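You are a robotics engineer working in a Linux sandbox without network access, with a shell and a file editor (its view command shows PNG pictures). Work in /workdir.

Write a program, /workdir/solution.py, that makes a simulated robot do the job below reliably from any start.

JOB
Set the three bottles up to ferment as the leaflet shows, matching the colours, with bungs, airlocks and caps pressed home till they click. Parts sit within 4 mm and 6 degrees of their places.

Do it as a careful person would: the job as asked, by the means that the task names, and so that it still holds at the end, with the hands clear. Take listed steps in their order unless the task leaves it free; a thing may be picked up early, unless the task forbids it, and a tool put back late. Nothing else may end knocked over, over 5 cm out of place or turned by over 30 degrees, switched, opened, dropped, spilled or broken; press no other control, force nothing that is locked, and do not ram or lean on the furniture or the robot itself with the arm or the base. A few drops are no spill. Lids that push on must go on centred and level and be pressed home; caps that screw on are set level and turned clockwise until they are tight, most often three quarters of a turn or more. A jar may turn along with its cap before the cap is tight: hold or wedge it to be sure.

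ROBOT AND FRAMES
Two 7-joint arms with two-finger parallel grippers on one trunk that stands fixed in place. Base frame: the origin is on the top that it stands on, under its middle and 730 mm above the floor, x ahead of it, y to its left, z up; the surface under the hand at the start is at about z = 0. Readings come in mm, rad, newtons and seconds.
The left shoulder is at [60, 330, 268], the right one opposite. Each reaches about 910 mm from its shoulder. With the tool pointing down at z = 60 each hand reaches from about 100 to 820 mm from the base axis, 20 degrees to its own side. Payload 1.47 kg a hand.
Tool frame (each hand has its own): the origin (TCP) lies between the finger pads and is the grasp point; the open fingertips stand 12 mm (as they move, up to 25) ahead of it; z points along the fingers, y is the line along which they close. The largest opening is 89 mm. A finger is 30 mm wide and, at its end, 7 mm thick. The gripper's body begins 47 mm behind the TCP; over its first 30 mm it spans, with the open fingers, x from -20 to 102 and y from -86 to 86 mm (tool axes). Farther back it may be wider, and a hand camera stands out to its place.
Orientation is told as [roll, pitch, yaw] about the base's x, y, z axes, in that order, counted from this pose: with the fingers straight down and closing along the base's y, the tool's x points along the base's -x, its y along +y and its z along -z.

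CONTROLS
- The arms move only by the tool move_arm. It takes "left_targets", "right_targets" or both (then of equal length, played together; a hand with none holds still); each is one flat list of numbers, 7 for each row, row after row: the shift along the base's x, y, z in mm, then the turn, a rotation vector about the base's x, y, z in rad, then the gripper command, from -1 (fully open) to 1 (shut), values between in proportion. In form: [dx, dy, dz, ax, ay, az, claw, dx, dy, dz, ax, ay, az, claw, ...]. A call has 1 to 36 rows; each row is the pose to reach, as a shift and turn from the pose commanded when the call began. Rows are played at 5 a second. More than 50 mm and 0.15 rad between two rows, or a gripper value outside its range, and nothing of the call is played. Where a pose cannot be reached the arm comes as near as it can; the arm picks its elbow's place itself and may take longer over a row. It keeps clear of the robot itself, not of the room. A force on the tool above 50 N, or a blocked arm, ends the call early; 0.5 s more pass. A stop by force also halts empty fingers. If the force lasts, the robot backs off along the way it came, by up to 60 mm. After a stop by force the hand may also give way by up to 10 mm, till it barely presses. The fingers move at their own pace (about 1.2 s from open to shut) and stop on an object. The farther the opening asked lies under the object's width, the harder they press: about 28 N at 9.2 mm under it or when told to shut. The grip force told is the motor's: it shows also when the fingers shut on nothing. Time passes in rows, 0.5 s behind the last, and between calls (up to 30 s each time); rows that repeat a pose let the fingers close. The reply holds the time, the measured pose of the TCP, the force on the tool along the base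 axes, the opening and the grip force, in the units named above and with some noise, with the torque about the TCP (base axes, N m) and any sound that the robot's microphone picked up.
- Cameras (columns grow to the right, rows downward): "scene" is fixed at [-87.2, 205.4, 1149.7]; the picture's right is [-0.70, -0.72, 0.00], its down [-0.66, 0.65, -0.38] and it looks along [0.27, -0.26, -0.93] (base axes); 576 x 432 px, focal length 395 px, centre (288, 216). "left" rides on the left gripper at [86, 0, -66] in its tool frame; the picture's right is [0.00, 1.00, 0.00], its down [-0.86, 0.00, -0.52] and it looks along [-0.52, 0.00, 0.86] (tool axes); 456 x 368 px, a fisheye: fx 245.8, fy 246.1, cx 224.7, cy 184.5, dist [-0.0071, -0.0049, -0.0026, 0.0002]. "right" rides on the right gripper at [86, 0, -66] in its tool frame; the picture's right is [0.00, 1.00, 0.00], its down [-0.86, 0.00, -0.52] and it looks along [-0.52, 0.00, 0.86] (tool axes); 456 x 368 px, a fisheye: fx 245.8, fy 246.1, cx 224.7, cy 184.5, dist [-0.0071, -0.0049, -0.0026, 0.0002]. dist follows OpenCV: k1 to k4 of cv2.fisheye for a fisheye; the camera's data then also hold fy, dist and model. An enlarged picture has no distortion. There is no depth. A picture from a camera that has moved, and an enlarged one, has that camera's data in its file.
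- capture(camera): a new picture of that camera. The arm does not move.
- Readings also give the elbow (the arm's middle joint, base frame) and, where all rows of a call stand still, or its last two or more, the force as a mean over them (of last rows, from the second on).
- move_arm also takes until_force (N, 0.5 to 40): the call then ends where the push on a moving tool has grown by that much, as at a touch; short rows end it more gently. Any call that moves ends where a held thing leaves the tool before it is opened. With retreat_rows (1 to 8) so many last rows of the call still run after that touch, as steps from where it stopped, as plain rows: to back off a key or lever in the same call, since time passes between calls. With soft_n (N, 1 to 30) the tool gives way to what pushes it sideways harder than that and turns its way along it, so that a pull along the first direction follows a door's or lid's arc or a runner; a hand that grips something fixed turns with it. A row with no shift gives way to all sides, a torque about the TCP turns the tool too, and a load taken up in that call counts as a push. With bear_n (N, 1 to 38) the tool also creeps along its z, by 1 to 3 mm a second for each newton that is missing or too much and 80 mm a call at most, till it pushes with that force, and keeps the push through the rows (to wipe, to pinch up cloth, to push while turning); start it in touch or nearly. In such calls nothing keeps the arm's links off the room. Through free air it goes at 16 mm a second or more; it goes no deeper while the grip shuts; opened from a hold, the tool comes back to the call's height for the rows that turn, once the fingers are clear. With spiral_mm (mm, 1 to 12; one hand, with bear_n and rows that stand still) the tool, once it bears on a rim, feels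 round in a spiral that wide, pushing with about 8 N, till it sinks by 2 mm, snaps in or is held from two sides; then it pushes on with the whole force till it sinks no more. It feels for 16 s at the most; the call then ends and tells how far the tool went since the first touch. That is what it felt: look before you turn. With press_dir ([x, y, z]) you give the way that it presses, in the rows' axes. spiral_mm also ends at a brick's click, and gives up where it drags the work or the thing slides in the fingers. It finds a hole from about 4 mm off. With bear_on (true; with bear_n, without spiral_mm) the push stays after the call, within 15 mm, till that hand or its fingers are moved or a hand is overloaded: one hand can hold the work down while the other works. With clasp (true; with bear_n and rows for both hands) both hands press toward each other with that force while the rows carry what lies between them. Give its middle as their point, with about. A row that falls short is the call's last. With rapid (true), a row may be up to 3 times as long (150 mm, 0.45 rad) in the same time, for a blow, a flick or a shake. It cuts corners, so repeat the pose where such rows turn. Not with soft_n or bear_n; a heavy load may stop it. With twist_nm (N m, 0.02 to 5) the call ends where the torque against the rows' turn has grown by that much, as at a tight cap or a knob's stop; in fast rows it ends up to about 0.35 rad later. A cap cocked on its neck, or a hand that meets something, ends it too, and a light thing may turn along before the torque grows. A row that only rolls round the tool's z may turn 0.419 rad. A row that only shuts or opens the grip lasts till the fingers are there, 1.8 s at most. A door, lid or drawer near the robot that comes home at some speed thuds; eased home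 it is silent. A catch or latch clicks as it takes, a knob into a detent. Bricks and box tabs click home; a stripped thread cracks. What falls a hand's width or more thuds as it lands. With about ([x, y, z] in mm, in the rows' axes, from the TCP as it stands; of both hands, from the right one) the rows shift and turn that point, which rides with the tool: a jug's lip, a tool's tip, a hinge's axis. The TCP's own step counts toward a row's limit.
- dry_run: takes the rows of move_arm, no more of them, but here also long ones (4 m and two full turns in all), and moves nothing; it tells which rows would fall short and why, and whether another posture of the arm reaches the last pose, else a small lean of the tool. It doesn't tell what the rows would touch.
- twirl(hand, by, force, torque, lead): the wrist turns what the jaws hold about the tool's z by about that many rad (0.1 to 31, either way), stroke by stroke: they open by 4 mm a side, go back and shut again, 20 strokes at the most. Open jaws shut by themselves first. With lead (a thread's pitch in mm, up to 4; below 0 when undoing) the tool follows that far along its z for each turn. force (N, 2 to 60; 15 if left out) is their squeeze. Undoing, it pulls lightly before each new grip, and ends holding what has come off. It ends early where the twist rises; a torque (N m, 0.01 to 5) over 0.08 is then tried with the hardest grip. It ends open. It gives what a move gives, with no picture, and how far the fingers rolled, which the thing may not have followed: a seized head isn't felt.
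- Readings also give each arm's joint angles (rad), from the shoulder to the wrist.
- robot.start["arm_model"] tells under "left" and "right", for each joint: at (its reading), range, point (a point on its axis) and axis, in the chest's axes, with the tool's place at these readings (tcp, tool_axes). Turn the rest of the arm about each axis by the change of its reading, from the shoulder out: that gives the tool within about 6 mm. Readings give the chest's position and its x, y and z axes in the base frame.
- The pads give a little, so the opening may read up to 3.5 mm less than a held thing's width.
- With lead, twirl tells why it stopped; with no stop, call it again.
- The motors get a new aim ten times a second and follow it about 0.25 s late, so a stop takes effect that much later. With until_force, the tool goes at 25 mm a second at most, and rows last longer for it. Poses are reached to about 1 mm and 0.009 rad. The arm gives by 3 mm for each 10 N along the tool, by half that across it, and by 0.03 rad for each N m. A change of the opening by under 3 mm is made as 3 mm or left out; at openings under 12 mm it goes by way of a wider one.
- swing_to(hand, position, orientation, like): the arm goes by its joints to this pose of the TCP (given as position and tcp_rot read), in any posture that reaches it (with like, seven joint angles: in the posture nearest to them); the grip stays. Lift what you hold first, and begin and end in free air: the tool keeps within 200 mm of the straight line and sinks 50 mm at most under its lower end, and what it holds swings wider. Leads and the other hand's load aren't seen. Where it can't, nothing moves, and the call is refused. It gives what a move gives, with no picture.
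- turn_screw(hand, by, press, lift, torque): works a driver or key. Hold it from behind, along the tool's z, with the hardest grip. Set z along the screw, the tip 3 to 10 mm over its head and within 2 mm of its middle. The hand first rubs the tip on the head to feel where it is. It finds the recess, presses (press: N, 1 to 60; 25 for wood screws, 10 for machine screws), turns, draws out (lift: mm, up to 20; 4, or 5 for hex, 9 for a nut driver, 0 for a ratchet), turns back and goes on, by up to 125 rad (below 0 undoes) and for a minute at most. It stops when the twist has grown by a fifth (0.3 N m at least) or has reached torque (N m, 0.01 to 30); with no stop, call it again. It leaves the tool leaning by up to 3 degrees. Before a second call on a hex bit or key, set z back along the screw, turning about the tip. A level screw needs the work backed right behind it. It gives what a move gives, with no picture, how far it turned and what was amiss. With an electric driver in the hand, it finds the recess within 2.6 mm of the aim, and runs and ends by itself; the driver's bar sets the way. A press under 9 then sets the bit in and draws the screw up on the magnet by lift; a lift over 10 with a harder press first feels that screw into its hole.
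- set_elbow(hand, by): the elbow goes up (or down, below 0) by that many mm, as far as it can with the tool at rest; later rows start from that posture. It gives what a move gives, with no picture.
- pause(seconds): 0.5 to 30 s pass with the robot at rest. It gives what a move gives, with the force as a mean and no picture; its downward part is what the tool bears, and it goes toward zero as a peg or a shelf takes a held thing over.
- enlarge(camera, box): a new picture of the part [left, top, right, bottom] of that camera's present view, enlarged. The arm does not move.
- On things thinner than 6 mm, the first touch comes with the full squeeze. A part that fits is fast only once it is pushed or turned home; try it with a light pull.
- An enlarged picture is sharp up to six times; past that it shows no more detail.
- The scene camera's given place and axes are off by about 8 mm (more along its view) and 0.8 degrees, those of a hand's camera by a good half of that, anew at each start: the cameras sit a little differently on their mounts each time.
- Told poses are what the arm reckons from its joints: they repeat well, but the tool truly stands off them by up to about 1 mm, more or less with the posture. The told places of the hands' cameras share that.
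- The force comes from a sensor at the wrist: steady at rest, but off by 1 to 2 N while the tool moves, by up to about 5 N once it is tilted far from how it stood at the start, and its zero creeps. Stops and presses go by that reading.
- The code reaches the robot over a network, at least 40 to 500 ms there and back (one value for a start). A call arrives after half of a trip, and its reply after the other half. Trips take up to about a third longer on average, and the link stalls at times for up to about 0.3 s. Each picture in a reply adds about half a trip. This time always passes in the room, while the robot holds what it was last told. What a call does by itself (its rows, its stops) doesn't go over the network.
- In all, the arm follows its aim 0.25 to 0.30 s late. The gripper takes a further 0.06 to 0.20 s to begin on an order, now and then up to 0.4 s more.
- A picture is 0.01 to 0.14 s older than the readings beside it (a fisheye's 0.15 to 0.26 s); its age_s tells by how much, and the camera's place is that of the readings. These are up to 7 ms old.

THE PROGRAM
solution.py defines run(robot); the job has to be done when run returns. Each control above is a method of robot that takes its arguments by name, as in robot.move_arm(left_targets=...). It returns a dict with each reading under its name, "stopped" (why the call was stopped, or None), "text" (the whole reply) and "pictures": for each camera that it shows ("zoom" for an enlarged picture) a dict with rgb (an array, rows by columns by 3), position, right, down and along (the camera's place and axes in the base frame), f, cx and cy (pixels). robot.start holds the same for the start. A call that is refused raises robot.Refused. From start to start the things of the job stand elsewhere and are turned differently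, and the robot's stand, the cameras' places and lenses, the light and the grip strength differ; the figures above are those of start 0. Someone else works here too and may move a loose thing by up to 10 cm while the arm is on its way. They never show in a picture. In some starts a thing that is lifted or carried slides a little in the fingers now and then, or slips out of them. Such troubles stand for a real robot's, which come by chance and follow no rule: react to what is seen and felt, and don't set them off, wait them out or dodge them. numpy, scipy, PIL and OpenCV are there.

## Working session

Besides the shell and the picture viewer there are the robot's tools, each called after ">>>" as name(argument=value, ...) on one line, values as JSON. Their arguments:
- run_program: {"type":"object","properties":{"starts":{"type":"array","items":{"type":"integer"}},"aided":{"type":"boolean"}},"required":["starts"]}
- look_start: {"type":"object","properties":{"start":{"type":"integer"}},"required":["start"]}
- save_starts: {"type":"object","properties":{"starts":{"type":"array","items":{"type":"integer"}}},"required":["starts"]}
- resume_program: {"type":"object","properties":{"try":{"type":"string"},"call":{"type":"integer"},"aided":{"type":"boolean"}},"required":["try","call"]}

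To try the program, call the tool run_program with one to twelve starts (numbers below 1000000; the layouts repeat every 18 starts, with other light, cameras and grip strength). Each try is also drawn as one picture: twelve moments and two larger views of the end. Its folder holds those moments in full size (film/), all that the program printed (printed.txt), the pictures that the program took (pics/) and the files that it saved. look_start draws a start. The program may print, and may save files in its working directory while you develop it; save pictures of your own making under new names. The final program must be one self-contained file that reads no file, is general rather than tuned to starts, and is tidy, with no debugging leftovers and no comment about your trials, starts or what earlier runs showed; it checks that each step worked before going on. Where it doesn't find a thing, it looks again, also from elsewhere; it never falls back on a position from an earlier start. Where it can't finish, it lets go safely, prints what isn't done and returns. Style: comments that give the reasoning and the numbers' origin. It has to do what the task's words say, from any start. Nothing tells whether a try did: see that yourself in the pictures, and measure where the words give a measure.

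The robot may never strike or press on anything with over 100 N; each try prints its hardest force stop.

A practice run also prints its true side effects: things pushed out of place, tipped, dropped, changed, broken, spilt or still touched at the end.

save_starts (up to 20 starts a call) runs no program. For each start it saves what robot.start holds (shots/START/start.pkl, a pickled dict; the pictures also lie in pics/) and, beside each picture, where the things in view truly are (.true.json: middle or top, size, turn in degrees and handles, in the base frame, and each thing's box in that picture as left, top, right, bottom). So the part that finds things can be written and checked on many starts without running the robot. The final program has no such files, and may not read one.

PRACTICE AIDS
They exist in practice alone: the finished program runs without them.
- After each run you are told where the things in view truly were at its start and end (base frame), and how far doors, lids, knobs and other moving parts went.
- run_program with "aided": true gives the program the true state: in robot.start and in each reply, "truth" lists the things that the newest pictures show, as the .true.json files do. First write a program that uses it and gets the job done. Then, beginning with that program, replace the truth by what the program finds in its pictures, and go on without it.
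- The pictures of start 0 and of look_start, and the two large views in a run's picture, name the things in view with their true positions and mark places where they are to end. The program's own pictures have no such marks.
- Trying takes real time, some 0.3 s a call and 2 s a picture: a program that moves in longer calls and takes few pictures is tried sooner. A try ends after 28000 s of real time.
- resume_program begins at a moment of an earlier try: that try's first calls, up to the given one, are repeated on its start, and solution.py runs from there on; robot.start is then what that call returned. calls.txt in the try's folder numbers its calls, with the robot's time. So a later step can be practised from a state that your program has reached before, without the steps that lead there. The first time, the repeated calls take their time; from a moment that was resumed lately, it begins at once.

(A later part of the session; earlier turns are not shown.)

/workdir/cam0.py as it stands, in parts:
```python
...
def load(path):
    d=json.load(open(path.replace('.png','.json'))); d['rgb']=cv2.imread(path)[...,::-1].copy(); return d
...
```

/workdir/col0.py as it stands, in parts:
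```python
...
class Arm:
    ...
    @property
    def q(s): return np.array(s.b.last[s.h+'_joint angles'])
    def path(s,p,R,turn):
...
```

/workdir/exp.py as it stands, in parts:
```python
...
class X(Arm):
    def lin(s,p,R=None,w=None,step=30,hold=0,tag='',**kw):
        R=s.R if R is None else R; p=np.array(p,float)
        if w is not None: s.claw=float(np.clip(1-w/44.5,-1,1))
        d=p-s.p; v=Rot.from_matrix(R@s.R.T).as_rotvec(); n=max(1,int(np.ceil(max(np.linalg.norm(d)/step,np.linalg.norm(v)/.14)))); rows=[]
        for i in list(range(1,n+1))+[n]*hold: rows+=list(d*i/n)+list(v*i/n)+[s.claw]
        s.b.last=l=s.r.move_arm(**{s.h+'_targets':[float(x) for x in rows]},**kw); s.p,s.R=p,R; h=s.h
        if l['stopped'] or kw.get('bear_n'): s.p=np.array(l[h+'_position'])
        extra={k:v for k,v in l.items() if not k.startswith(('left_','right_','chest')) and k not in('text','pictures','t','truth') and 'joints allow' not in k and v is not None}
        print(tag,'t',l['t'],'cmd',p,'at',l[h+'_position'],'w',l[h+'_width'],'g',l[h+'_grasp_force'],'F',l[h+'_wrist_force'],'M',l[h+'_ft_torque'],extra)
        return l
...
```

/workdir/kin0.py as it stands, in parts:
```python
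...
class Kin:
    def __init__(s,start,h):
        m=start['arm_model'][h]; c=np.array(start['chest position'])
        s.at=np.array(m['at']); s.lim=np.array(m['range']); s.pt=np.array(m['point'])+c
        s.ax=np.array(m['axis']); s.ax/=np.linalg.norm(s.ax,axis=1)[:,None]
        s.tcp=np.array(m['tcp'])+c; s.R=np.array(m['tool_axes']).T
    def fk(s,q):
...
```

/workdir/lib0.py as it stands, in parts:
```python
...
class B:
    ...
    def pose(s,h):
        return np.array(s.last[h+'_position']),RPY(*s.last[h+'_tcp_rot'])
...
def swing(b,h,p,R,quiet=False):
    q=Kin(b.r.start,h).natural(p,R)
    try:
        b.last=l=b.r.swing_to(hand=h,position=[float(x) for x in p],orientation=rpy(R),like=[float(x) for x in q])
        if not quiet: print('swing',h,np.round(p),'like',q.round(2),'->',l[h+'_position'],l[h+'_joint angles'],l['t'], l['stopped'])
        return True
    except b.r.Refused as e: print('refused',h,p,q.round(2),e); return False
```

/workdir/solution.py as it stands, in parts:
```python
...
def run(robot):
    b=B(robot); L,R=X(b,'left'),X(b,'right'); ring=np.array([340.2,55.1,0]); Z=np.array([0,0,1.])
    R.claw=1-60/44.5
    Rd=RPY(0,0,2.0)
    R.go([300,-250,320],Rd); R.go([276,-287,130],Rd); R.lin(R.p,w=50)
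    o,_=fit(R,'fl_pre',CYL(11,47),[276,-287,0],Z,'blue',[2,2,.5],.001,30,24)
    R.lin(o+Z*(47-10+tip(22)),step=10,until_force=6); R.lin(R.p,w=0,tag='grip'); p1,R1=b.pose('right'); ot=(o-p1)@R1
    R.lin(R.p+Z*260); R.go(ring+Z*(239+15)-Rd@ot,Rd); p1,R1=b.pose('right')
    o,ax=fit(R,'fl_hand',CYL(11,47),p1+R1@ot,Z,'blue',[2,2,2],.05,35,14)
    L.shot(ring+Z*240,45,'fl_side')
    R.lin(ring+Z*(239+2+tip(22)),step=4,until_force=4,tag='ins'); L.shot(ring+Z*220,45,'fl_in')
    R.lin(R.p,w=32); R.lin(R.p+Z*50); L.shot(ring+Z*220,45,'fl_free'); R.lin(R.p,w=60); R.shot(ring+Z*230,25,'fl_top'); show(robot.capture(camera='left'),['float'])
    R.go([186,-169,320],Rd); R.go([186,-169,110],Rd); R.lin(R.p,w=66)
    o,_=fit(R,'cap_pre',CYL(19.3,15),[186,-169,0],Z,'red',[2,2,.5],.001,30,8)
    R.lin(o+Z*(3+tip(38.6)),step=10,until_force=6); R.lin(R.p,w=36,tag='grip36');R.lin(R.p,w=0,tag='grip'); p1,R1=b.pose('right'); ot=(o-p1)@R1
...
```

View /workdir/v/a.png

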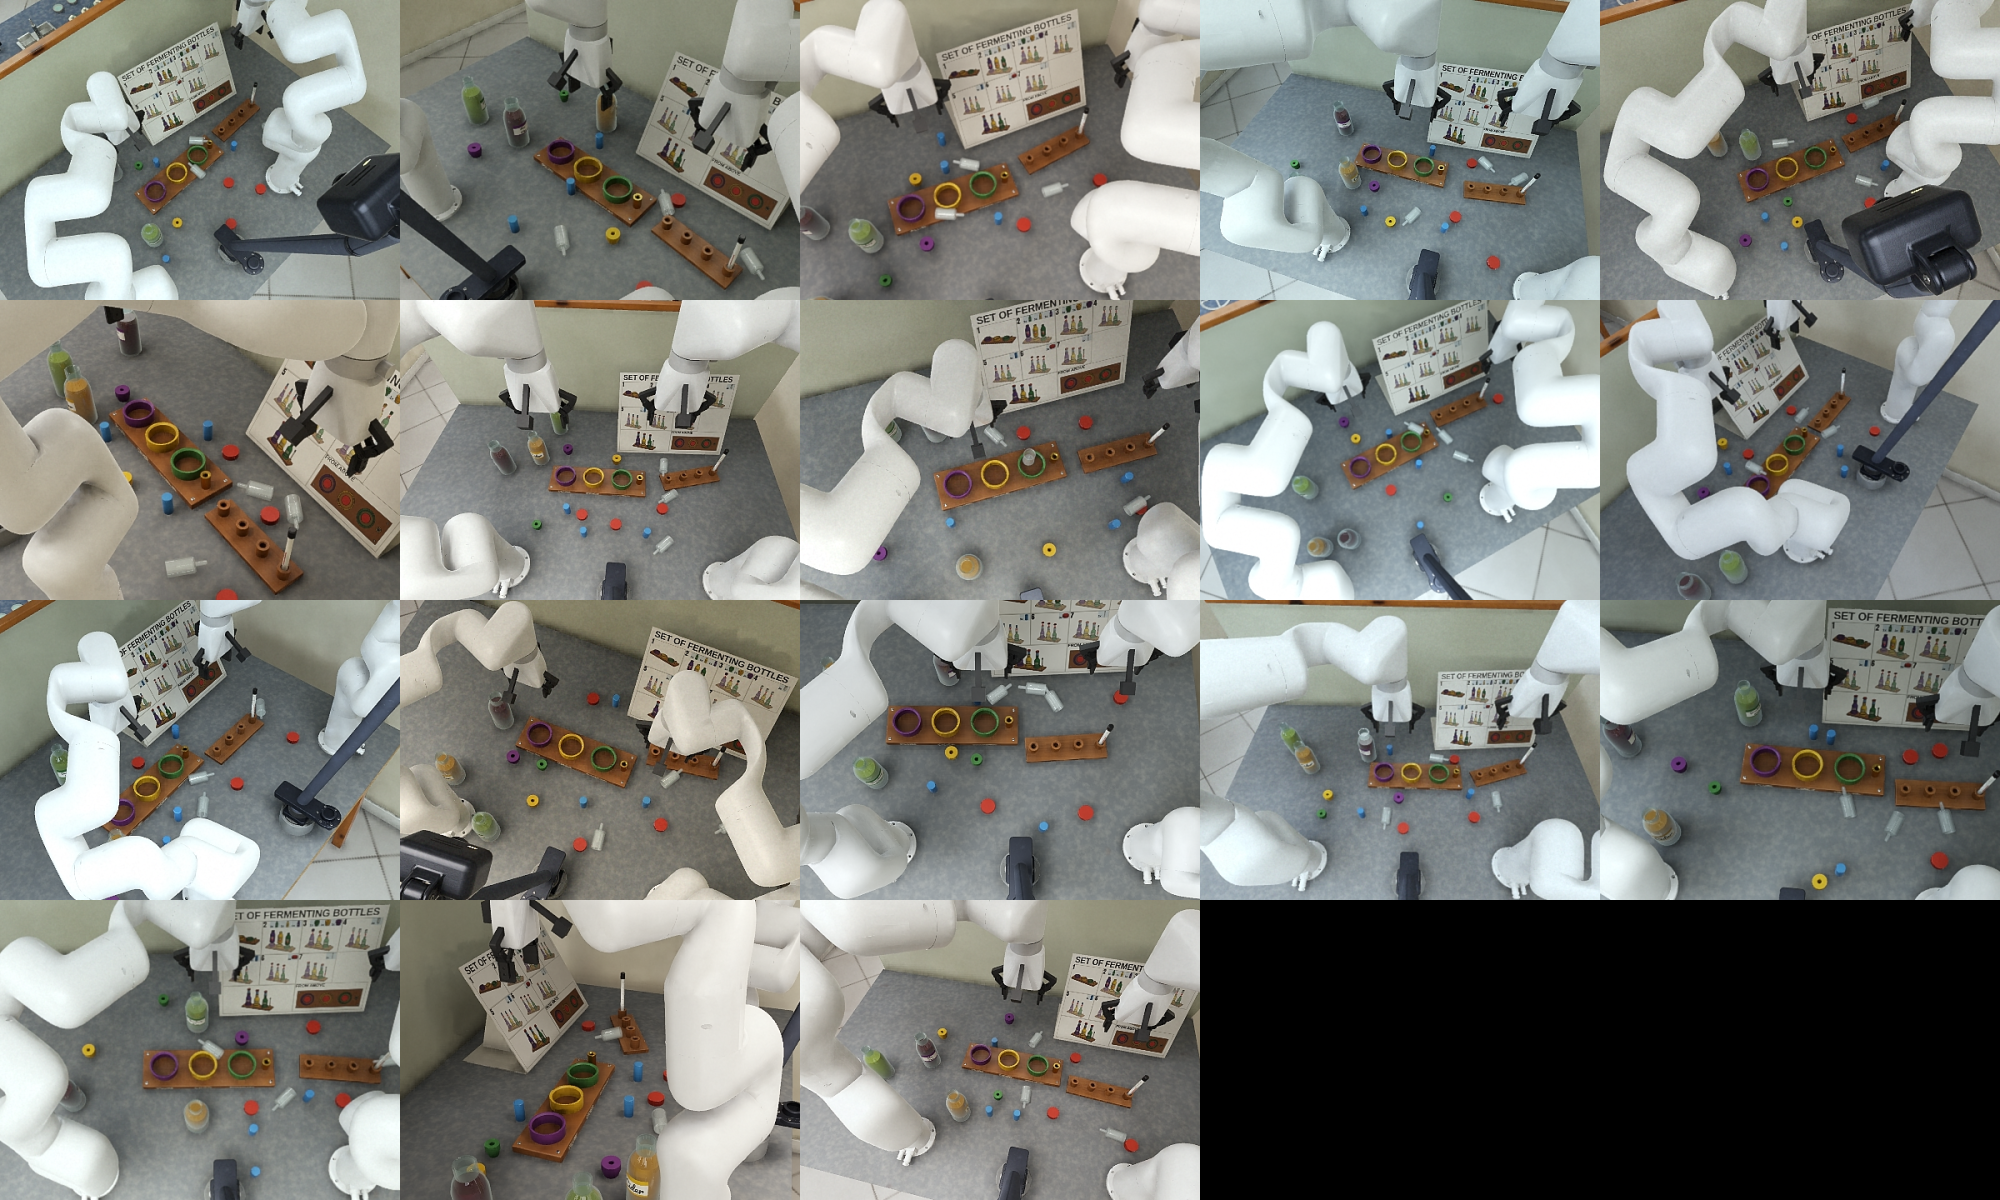

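```bash
mkdir -p /workdir/src && cd /workdir/src && cat > a_base.py <<'EOF'
"""Set three bottles up to ferment, in the leaflet's order.

The hand cameras survey the top and are calibrated on the tray's rings. Every part is a
solid of revolution, so it is found by its colour in several views and then measured by
fitting its outline. Each part is picked with a grasp that a clearance model allows,
measured again in the fingers together with its seat, lowered till it touches, and, if it
is a push fit, pressed with the fingertips till it clicks.

Lengths are in mm, forces in N, angles in rad unless degrees are named. Sizes of things
were measured in enlarged pictures; sizes of the hand come from its description and from
pictures that one hand took of the other.
"""
from dataclasses import dataclass, field, replace

import cv2
import numpy as np
from scipy.spatial.transform import Rotation

UP = np.array([0.0, 0.0, 1.0])
DEGREE = np.pi / 180


class Mishap(Exception):
    """A step did not work; the top has to be looked at again before going on."""


# ---------------------------------------------------------------------------- geometry

def unit(v):
    return v / np.maximum(np.linalg.norm(v, axis=-1, keepdims=True), 1e-9)


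def wrap(angle):
    return (angle + np.pi) % (2 * np.pi) - np.pi


def turn(vector):
    """The rotation matrix of a rotation vector."""
    return Rotation.from_rotvec(vector).as_matrix()


def turn_between(a, b):
    """The rotation vector that takes the axes a to the axes b."""
    return Rotation.from_matrix(b @ np.swapaxes(a, -1, -2)).as_rotvec()


def angle_between(a, b):
    return np.arccos(np.clip(np.sum(a * b, axis=-1), -1, 1))


def level(heading):
    """The level unit vector with this heading."""
    return np.stack([np.cos(heading), np.sin(heading), np.zeros_like(heading)], -1)


def heading_of(v):
    return np.arctan2(v[..., 1], v[..., 0])


def axes_round(axis):
    """Some right-handed axes, as columns, whose z is the given axis."""
    x = unit(np.cross(axis, UP if abs(axis[2]) < 0.9 else [0.0, 1.0, 0.0]))
    return np.column_stack([x, np.cross(axis, x), axis])


def tool_axes(heading, tilt):
    """Tool axes, as columns, with the fingers closing along a level line.

    The camera sits on the side that heading names. With tilt 0 the fingers point down;
    above 0 they lean toward that side, which lifts the camera.
    """
    heading, tilt = np.broadcast_arrays(np.asarray(heading, float), np.asarray(tilt, float))
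    side, cos, sin = level(heading), np.cos(tilt)[..., None], np.sin(tilt)[..., None]
    x, z = side * cos + UP * sin, side * sin - UP * cos
    return np.stack([x, np.cross(z, x), z], -1)


def heading_and_tilt(axes):
    """The inverse of tool_axes."""
    heading = heading_of(axes[..., 1]) + np.pi / 2
    return wrap(heading), np.arctan2(np.sum(axes[..., 2] * level(heading), -1), -axes[..., 2, 2])


def grid(*values):
    """All combinations of the values, one flat array for each."""
    return [a.ravel() for a in np.meshgrid(*values, indexing="ij")]


EOF
cat > d_arm.py <<'EOF'
# ---------------------------------------------------------------------------- the arms

FULL_OPENING = 89.0
REST_AXES = np.diag([-1.0, 1.0, -1.0])  # the tool's axes at roll = pitch = yaw = 0


def fingertip(opening):
    """How far the tips stand ahead of the TCP: 12 when open, more as the 55 mm links swing."""
    return np.sqrt(55 ** 2 - (opening / 2 - 9) ** 2) - 30


def balls_in_box(low, high, radius, margin):
    """Balls (x, y, z, radius, margin) that fill the skin of a box."""
    spans = [np.linspace(a + radius, b - radius, int(np.ceil((b - a) / radius / 1.6 - 0.25)))
             if b - a > 2 * radius else np.array([(a + b) / 2]) for a, b in zip(low, high)]
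    centres = np.column_stack(grid(*spans))
    skin = ((centres == centres.min(0)) | (centres == centres.max(0))).any(1)
    return [(*centre, radius, margin) for centre in centres[skin]]


def balls_on_line(start, end, radius, margin):
    count = int(np.linalg.norm(np.subtract(end, start)) / radius) + 2
    return [(*centre, radius, margin) for centre in np.linspace(start, end, count)]


# The margin that each ball wants round it grows with the distance from the fingertips,
# as does the error of its place. Housing, plug, camera and wrist, in the tool frame:
HAND_BODY = np.array(
    balls_in_box((-21, -50, -110), (30, 50, -47), 13, 7)
    + balls_in_box((-34, -46, -150), (36, 46, -100), 17, 8)
    + balls_in_box((-56, -17, -116), (-30, 17, -79), 10, 7)
    + balls_on_line((0, 0, -160), (0, 0, -255), 43, 10))
HAND_CAMERA = np.array(
    balls_in_box((76, -15, -89), (106, 15, -55), 10, 6)
    + balls_on_line((40, 0, -112), (85, 0, -85), 11, 6))


def finger_balls(opening):
    """Both fingers: a plate 30 wide and 7 thick, a boss behind it, and the links."""
    y, z = opening / 2, fingertip(opening)
    one = np.array(
        balls_in_box((-15, y, z - 37), (15, y + 7, z), 3.5, 1)
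        + balls_on_line((0, y + 7, z - 16), (0, y + 9, z - 40), 7, 1.5)
        + balls_on_line((0, y + 16, z - 42), (0, y + 38, z - 74), 11, 4))
    return np.vstack([one, one * [1, -1, 1, 1, 1]])


def hand_balls(opening):
    return np.vstack([finger_balls(opening), HAND_BODY, HAND_CAMERA])


def carried(balls, position, axes):
    """Balls of the tool frame at many poses: an array (pose, ball, 5)."""
    out = np.repeat(balls[None], len(position), 0)
    out[..., :3] = position[:, None] + balls[:, :3] @ np.swapaxes(axes, 1, 2)
    return out


class Chain:
    """The kinematics of one arm, from the model that the robot tells, for many postures."""

    def __init__(self, start, hand):
        model = start["arm_model"][hand]
        chest, axes = np.array(start["chest position"]), np.array(start["chest axes"])
        self.zero = np.array(model["at"])
        self.limits = np.array(model["range"])
        self.points = chest + np.array(model["point"]) @ axes
        self.directions = unit(np.array(model["axis"]) @ axes)
        self.tcp = chest + np.array(model["tcp"]) @ axes
        self.axes = (np.array(model["tool_axes"]) @ axes).T
        self.shoulder = self.points[0]
        self.foot = self.shoulder * [1, 1, 0]

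    def forward(self, q):
        """TCP, tool axes, and each joint's point and direction."""
        rotation, shift = np.tile(np.eye(3), (len(q), 1, 1)), np.zeros((len(q), 3))
        points, directions = [], []
        for point, direction, angle in zip(self.points, self.directions, (q - self.zero).T):
            points.append(rotation @ point + shift)
            directions.append(rotation @ direction)
            rotation = rotation @ turn(angle[:, None] * direction)
            shift = points[-1] - rotation @ point
        return (rotation @ self.tcp + shift, rotation @ self.axes,
                np.stack(points, 1), np.stack(directions, 1))

    def _improve(self, q, position, axes, free, spin):
        """One damped least-squares step; 300 mm of shift count as much as 1 rad."""
        tcp, now, points, directions = self.forward(q)
        rolls, z = directions, now[:, None, :, 2]
        if spin:
            miss = turn_between(now, axes)
        else:
            miss = np.cross(now[..., 2], axes[..., 2])
            rolls = directions - z * np.sum(directions * z, -1, keepdims=True)
        miss = np.hstack([(position - tcp) / 300, miss])
        slope = np.concatenate([np.cross(directions, tcp[:, None] - points) / 300, rolls], 2)
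        slope = slope * np.array(free)[:, None]
        gram = np.swapaxes(slope, 1, 2) @ slope + 3e-4 * np.eye(6)
        step = (slope @ np.linalg.solve(gram, miss[..., None]))[..., 0]
        step /= np.maximum(1, np.abs(step).max(1, keepdims=True) / 0.4)
        return q + step, np.linalg.norm(miss, axis=1) < 0.005

    def solve(self, position, axes):
        """The postures with the elbow straight up (third joint at 0), and which are valid."""
        wrist = position - 250 * axes[..., 2] - self.shoulder
        q = np.tile([0.0, 0.0, 0.0, 1.5, 0.0, 1.2, 0.0], (len(position), 1))
        q[:, 0] = heading_of(wrist) * np.sign(self.directions[0, 2])
        for _ in range(18):
            q, reached = self._improve(q, position, axes, [1, 1, 0, 1, 1, 1, 0], False)
        _, now, _, directions = self.forward(q)
        q[:, 6] = np.sum(turn_between(now, axes) * directions[:, 6], 1)
        q[:, 4] = wrap(q[:, 4])
        return q, reached & self.allows(q)

    def follow(self, q, position, axes):
        """The postures after a short straight move: the arm changes its joints least."""
        for _ in range(5):
            q, reached = self._improve(q, position, axes, [1] * 7, True)
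        return q, reached & self.allows(q)

    def allows(self, q):
        """Clear of the joints' limits, and of full stretch, which the elbow has at 2.8 rad."""
        inside = (q > self.limits[:, 0] + 0.12) & (q < self.limits[:, 1] - 0.12)
        return inside.all(1) & (q[:, 3] < 2.5)

    def link_balls(self, q):
        """Upper arm and forearm: an array (posture, ball, 5). Both bend round the elbow."""
        _, _, points, directions = self.forward(q)
        shoulder, top, elbow, wrist, flange = (points[:, i] for i in (0, 2, 3, 4, 6))
        along = directions[:, 4] * np.sign(self.directions[0, 2])
        pairs = ((shoulder, top, 5, 75), (top, elbow, 2, 75),
                 (elbow, wrist - 260 * along, 2, 62), (wrist - 220 * along, wrist, 7, 55),
                 (wrist, flange, 3, 50))
        balls = [np.column_stack([a + (b - a) * t, np.tile([radius, 15], (len(q), 1))])
                 for a, b, count, radius in pairs for t in np.linspace(0, 1, count)]
        return np.stack(balls, 1)


class Link:
    """The robot, with its last readings and the sounds heard since they were last cleared."""

    def __init__(self, robot):
        self.robot, self.readings, self.sounds = robot, dict(robot.start), []

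    def call(self, control, **arguments):
        try:
            reply = getattr(self.robot, control)(**arguments)
        except self.robot.Refused as refusal:
            raise Mishap(f"{control} was refused: {refusal}") from None
        self.readings.update(reply)
        if reply.get("heard"):
            self.sounds.append(str(reply["heard"]))
        return reply


class Arm:
    """One arm with its hand and camera.

    Rows count from the commanded pose, round which the measured one plays by 0.6 mm, so
    the commanded pose is kept here.
    """

    def __init__(self, link, name):
        self.link, self.name = link, name
        self.chain = Chain(link.robot.start, name)
        self.position, self.axes = self.measured()
        self.asked_opening = FULL_OPENING
        self.mount = np.zeros(6)  # the camera's error: shift and turn in its own axes
        self.grey = None          # the colour of the bare top in this camera
        self.load = None          # the part in the fingers, in the tool frame

    def reading(self, key):
        return np.array(self.link.readings[f"{self.name}_{key}"], float)

    @property
    def posture(self):
        return self.reading("joint angles")

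    @property
    def opening(self):
        return float(self.reading("width"))

    def measured(self):
        rotation = Rotation.from_euler("xyz", self.reading("tcp_rot")).as_matrix()
        return self.reading("position"), rotation @ REST_AXES

    def rows(self, position, axes, step, hold):
        shift, twist = position - self.position, turn_between(self.axes, axes)
        count = int(max(np.linalg.norm(shift) / step, np.linalg.norm(twist) / 0.13)) + 1
        claw = float(np.clip(1 - 2 * self.asked_opening / FULL_OPENING, -1, 1))
        shares = [(i + 1) / count for i in range(count)] + [1] * hold
        return [float(v) for share in shares for v in (*shift * share, *twist * share, claw)]

    def move(self, position, axes=None, step=40, hold=0, until_force=None):
        """Go straight to a pose. Tells whether the way was cut short."""
        axes = self.axes if axes is None else axes
        step = max(step, np.linalg.norm(position - self.position) / 32)  # 36 rows at most
        arguments = {f"{self.name}_targets": self.rows(position, axes, step, hold)}
        if until_force:
            arguments["until_force"] = until_force
        reply = self.link.call("move_arm", **arguments)
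        self.position, self.axes = self.measured() if reply["stopped"] else (position, axes)
        return bool(reply["stopped"])

    def set_opening(self, opening):
        self.asked_opening = opening
        self.move(self.position)

    def swing(self, q):
        """Go to a posture by the joints, which leaves no doubt about elbow and wrist."""
        position, axes = (a[0] for a in self.chain.forward(q[None])[:2])
        angles = Rotation.from_matrix(axes @ REST_AXES).as_euler("xyz")
        reply = self.link.call("swing_to", hand=self.name, position=position.tolist(),
                               orientation=angles.tolist(), like=q.tolist())
        self.position, self.axes = self.measured() if reply["stopped"] else (position, axes)
        return bool(reply["stopped"])

    def balls(self):
        """The whole arm as it stands, without its load."""
        position, axes = self.measured()
        hand = carried(hand_balls(self.opening), position[None], axes[None])
        return np.vstack([hand[0], self.chain.link_balls(self.posture[None])[0]])


EOF
cd /workdir && cat src/a_base.py src/d_arm.py > m1.py && cat > t1.py <<'EOF'
import pickle,time
from m1 import *
np.set_printoptions(suppress=True,precision=2,linewidth=200)
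S=pickle.load(open('shots/0/start.pkl','rb'))
print(len(hand_balls(40)),len(finger_balls(40)))
for h in('left','right'):
    c=Chain(S,h); q=np.array([S[h+'_joint angles']]); p,R,P,D=c.forward(q); print(p,S[h+'_position']); print(c.link_balls(q)[0,:,:3].round().tolist(), P[0].round().tolist())
    r,hd,t,z=grid([150,200,300,450,600,650],np.arange(12)*30*DEGREE,np.array([-60,-45,-30,0,30,45,60])*DEGREE,[30,300])
    t0=time.time(); q,ok=c.solve(c.foot+level(0*r)*r[:,None]+UP*z[:,None],tool_axes(hd,t)); print(len(q),time.time()-t0,ok.mean())
    p,R,_,_=c.forward(q); print(np.abs(turn_between(R,tool_axes(hd,t)))[ok].max())
    print(ok.reshape(6,12,7,2).sum(1).transpose(2,0,1).tolist())
    print(np.abs(wrap(np.array(heading_and_tilt(tool_axes(hd,t)))-[hd,t])).max())
EOF
python3 t1.py
```

```text
200 104
[[461.29  33.51 236.19]] [461.8, 33.7, 236.7]
[[60.0, 330.0, 268.0], [67.0, 327.0, 341.0], [73.0, 325.0, 414.0], [80.0, 322.0, 487.0], [86.0, 319.0, 560.0], [86.0, 319.0, 560.0], [128.0, 288.0, 555.0], [128.0, 288.0, 555.0], [214.0, 224.0, 591.0], [243.0, 202.0, 574.0], [269.0, 181.0, 559.0], [296.0, 161.0, 544.0], [322.0, 141.0, 529.0], [349.0, 120.0, 514.0], [375.0, 100.0, 498.0], [402.0, 80.0, 483.0], [402.0, 80.0, 483.0], [432.0, 56.0, 435.0], [462.0, 33.0, 386.0]] [[60.0, 330.0, 268.0], [60.0, 330.0, 268.0], [86.0, 319.0, 560.0], [128.0, 288.0, 555.0], [402.0, 80.0, 483.0], [402.0, 80.0, 483.0], [462.0, 33.0, 386.0]]
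1008 0.05867743492126465 0.4712301587301587
1.2593079877767114e-07
[[[1, 0, 0, 0, 0, 0, 0], [3, 0, 0, 0, 0, 0, 0], [7, 5, 3, 0, 2, 2, 4], [9, 9, 11, 11, 10, 8, 8], [6, 8, 10, 11, 11, 9, 7], [6, 6, 8, 11, 9, 7, 7]], [[5, 5, 3, 0, 2, 4, 4], [5, 5, 5, 0, 4, 4, 4], [7, 7, 7, 11, 6, 6, 6], [8, 9, 11, 11, 11, 8, 8], [6, 6, 6, 11, 7, 7, 7], [6, 6, 6, 11, 7, 7, 7]]]
4.440892098500626e-16
[[ 438.8  -493.43  311.62]] [439.1, -493.0, 311.8]
[[60.0, -330.0, 268.0], [53.0, -309.0, 338.0], [45.0, -288.0, 407.0], [38.0, -266.0, 477.0], [31.0, -245.0, 547.0], [31.0, -245.0, 547.0], [76.0, -269.0, 559.0], [76.0, -269.0, 559.0], [165.0, -310.0, 615.0], [198.0, -332.0, 606.0], [227.0, -352.0, 598.0], [257.0, -372.0, 590.0], [287.0, -392.0, 582.0], [317.0, -411.0, 575.0], [346.0, -431.0, 567.0], [376.0, -451.0, 559.0], [376.0, -451.0, 559.0], [407.0, -472.0, 510.0], [439.0, -494.0, 461.0]] [[60.0, -330.0, 268.0], [60.0, -330.0, 268.0], [31.0, -245.0, 547.0], [76.0, -269.0, 559.0], [376.0, -451.0, 559.0], [376.0, -451.0, 559.0], [439.0, -494.0, 461.0]]
1008 0.058530330657958984 0.4712301587301587
1.0043904710045705e-07
[[[1, 0, 0, 0, 0, 0, 0], [3, 0, 0, 0, 0, 0, 0], [7, 5, 3, 0, 2, 2, 4], [9, 9, 11, 11, 10, 8, 8], [6, 8, 10, 11, 11, 9, 7], [6, 6, 8, 11, 9, 7, 7]], [[5, 5, 3, 0, 2, 4, 4], [5, 5, 5, 0, 4, 4, 4], [7, 7, 7, 11, 6, 6, 6], [8, 9, 11, 11, 11, 8, 8], [6, 6, 6, 11, 7, 7, 7], [6, 6, 6, 11, 7, 7, 7]]]
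4.440892098500626e-16
```

```bash
cd /workdir && cat > t1.py <<'EOF'
import pickle,time
from m1 import *
np.set_printoptions(suppress=True,precision=2,linewidth=200)
S=pickle.load(open('shots/0/start.pkl','rb'))
c=Chain(S,'right')
r,hd,t,z=grid([200,250,300,350,400],[0.],np.array([0,30])*DEGREE,[30,300])
q,ok=c.solve(c.foot+level(0*r)*r[:,None]+UP*z[:,None],tool_axes(hd,t))
p,R,_,_=c.forward(q)
for i in range(len(q)): print(r[i],round(t[i],1),z[i],q[i],ok[i],p[i]-c.foot)
EOF
python3 t1.py
```

```text
200 0.0 30 [-0.   -0.51  0.    3.19 -0.    0.46 -0.  ] False [200.   0.  30.]
200 0.0 300 [-0.   -1.    0.    2.58 -0.    1.57 -0.  ] False [200.   0. 300.]
200 0.5 30 [ 0.   -0.96  0.    3.65  0.   -0.06 -0.  ] False [200.   0.  30.]
200 0.5 300 [-0.   -1.63  0.    2.91  0.    1.34 -0.  ] False [200.   0. 300.]
250 0.0 30 [ 0.   -0.27  0.    3.02 -0.    0.39 -0.  ] False [250.   0.  30.]
250 0.0 300 [-0.   -0.81  0.    2.49 -0.    1.46 -0.  ] True [250.   0. 300.]
250 0.5 30 [-0.    0.07  0.    3.33 -0.   -0.78 -0.  ] False [250.   0.  30.]
250 0.5 300 [-0.   -1.37  0.    2.88  0.    1.11 -0.  ] False [250.   0. 300.]
300 0.0 30 [ 0.   -0.1   0.    2.86 -0.    0.39 -0.  ] False [300.   0.  30.]
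300 0.0 300 [ 0.   -0.62  0.    2.38 -0.    1.38 -0.  ] True [300.   0. 300.]
300 0.5 30 [-0.    0.09  0.    3.18 -0.   -0.65 -0.  ] False [300.   0.  30.]
300 0.5 300 [-0.   -1.11  0.    2.82  0.    0.91 -0.  ] False [300.   0. 300.]
350 0.0 30 [ 0.    0.04  0.    2.68 -0.    0.42 -0.  ] False [350.   0.  30.]
350 0.0 300 [ 0.   -0.44  0.    2.26 -0.    1.32 -0.  ] True [350.   0. 300.]
350 0.5 30 [-0.    0.14  0.    3.03 -0.   -0.56 -0.  ] False [350.   0.  30.]
350 0.5 300 [ 0.   -0.87  0.    2.72  0.    0.76 -0.  ] False [350.   0. 300.]
400 0.0 30 [ 0.    0.17  0.    2.51 -0.    0.47 -0.  ] False [400.   0.  30.]
400 0.0 300 [ 0.   -0.27  0.    2.11 -0.    1.3  -0.  ] True [400.   0. 300.]
400 0.5 30 [-0.    0.21  0.    2.87 -0.   -0.47  0.  ] False [400.  -0.  30.]
400 0.5 300 [ 0.   -0.65  0.    2.61  0.    0.66 -0.  ] False [400.   0. 300.]
```

```bash
cd /workdir && python3 - <<'EOF'
import re
s=open('src/d_arm.py').read()
s=s.replace('''which the elbow has at 2.8 rad."""
        inside = (q > self.limits[:, 0] + 0.12) & (q < self.limits[:, 1] - 0.12)
        return inside.all(1) & (q[:, 3] < 2.5)''','''which the elbow has at 0.35 rad."""
        inside = (q > self.limits[:, 0] + 0.1) & (q < self.limits[:, 1] - 0.1)
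        return inside.all(1) & (q[:, 3] > 0.7)''').replace("[0.0, 0.0, 0.0, 1.5, 0.0, 1.2, 0.0]","[0.0, 0.0, 0.0, 2.0, 0.0, 1.1, 0.0]")
open('src/d_arm.py','w').write(s)
EOF
cat src/a_base.py src/d_arm.py > m1.py && cat > t1.py <<'EOF'
import pickle,time
from m1 import *
np.set_printoptions(suppress=True,precision=2,linewidth=200)
S=pickle.load(open('shots/0/start.pkl','rb'))
c=Chain(S,'right')
rs=[110,150,200,250,300,450,600,650,700]
r,hd,t,z=grid(rs,(np.arange(12)*30+15)*DEGREE,np.array([-45,0,15,30,45,60])*DEGREE,[30,160,300])
q,ok=c.solve(c.foot+level(0*r)*r[:,None]+UP*z[:,None],tool_axes(hd,t))
o=ok.reshape(9,12,6,3)
for k in range(3):
    for i in range(9): print([30,160,300][k],rs[i],' '.join(''.join('#' if x else '.' for x in o[i,:,j,k]) for j in range(6)))
EOF
python3 t1.py
```

```text
30 110 ###......### ............ ............ ............ ............ ............
30 150 ###......### ............ ............ ....#..#.... ...#....#... ............
30 200 ####....#### ............ ....#..#.... ...##..##... ..##....##.. ............
30 250 ####....#### ############ ..###..###.. #.###..###.# ..###..###.. ...#....#...
30 300 ############ ############ #####..##### #####..##### #####..##### ..###..###..
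30 450 ############ ############ #####..##### #####..##### #####..##### .####..####.
30 600 ..########.. ############ ############ #####..##### ####....#### ####....####
30 650 ...######... ############ ############ ####....#### ###......### ###......###
30 700 ...######... ############ ###......### ###......### ###......### ###......###
160 110 ####....#### ............ ....#..#.... ...##..##... ..###..###.. ..##....##..
160 150 ####....#### ............ ...##..##... ...##..##... ..###..###.. ..###..###..
160 200 ####....#### ############ ..###..###.. ..###..###.. ..###..###.. ..###..###..
160 250 ####....#### ############ .####..####. ..###..###.. ..###..###.. ..###..###..
160 300 #####..##### ############ ############ .####..####. .####..####. .####..####.
160 450 ############ ############ ############ #####..##### #####..##### ############
160 600 ..########.. ############ ############ #####..##### ####....#### ####....####
160 650 ...######... ############ #####..##### ####....#### ###......### ###......###
160 700 ...######... ############ ###......### ###......### ###......### ###......###
300 110 ############ ############ #####..##### #####..##### #####..##### #####..#####
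300 150 ############ ############ #####..##### #####..##### #####..##### #####..#####
300 200 ############ ############ ############ #####..##### #####..##### #####..#####
300 250 ############ ############ ############ #####..##### #####..##### .####..####.
300 300 ############ ############ ############ #####..##### #####..##### .####..####.
300 450 ############ ############ ############ ############ ############ #####..#####
300 600 ..########.. ############ #####..##### ####....#### ####....#### ###......###
300 650 ...######... ############ ###......### ###......### ###......### ###......###
300 700 ...######... ............ ##........## ##........## ###......### ###......###
```

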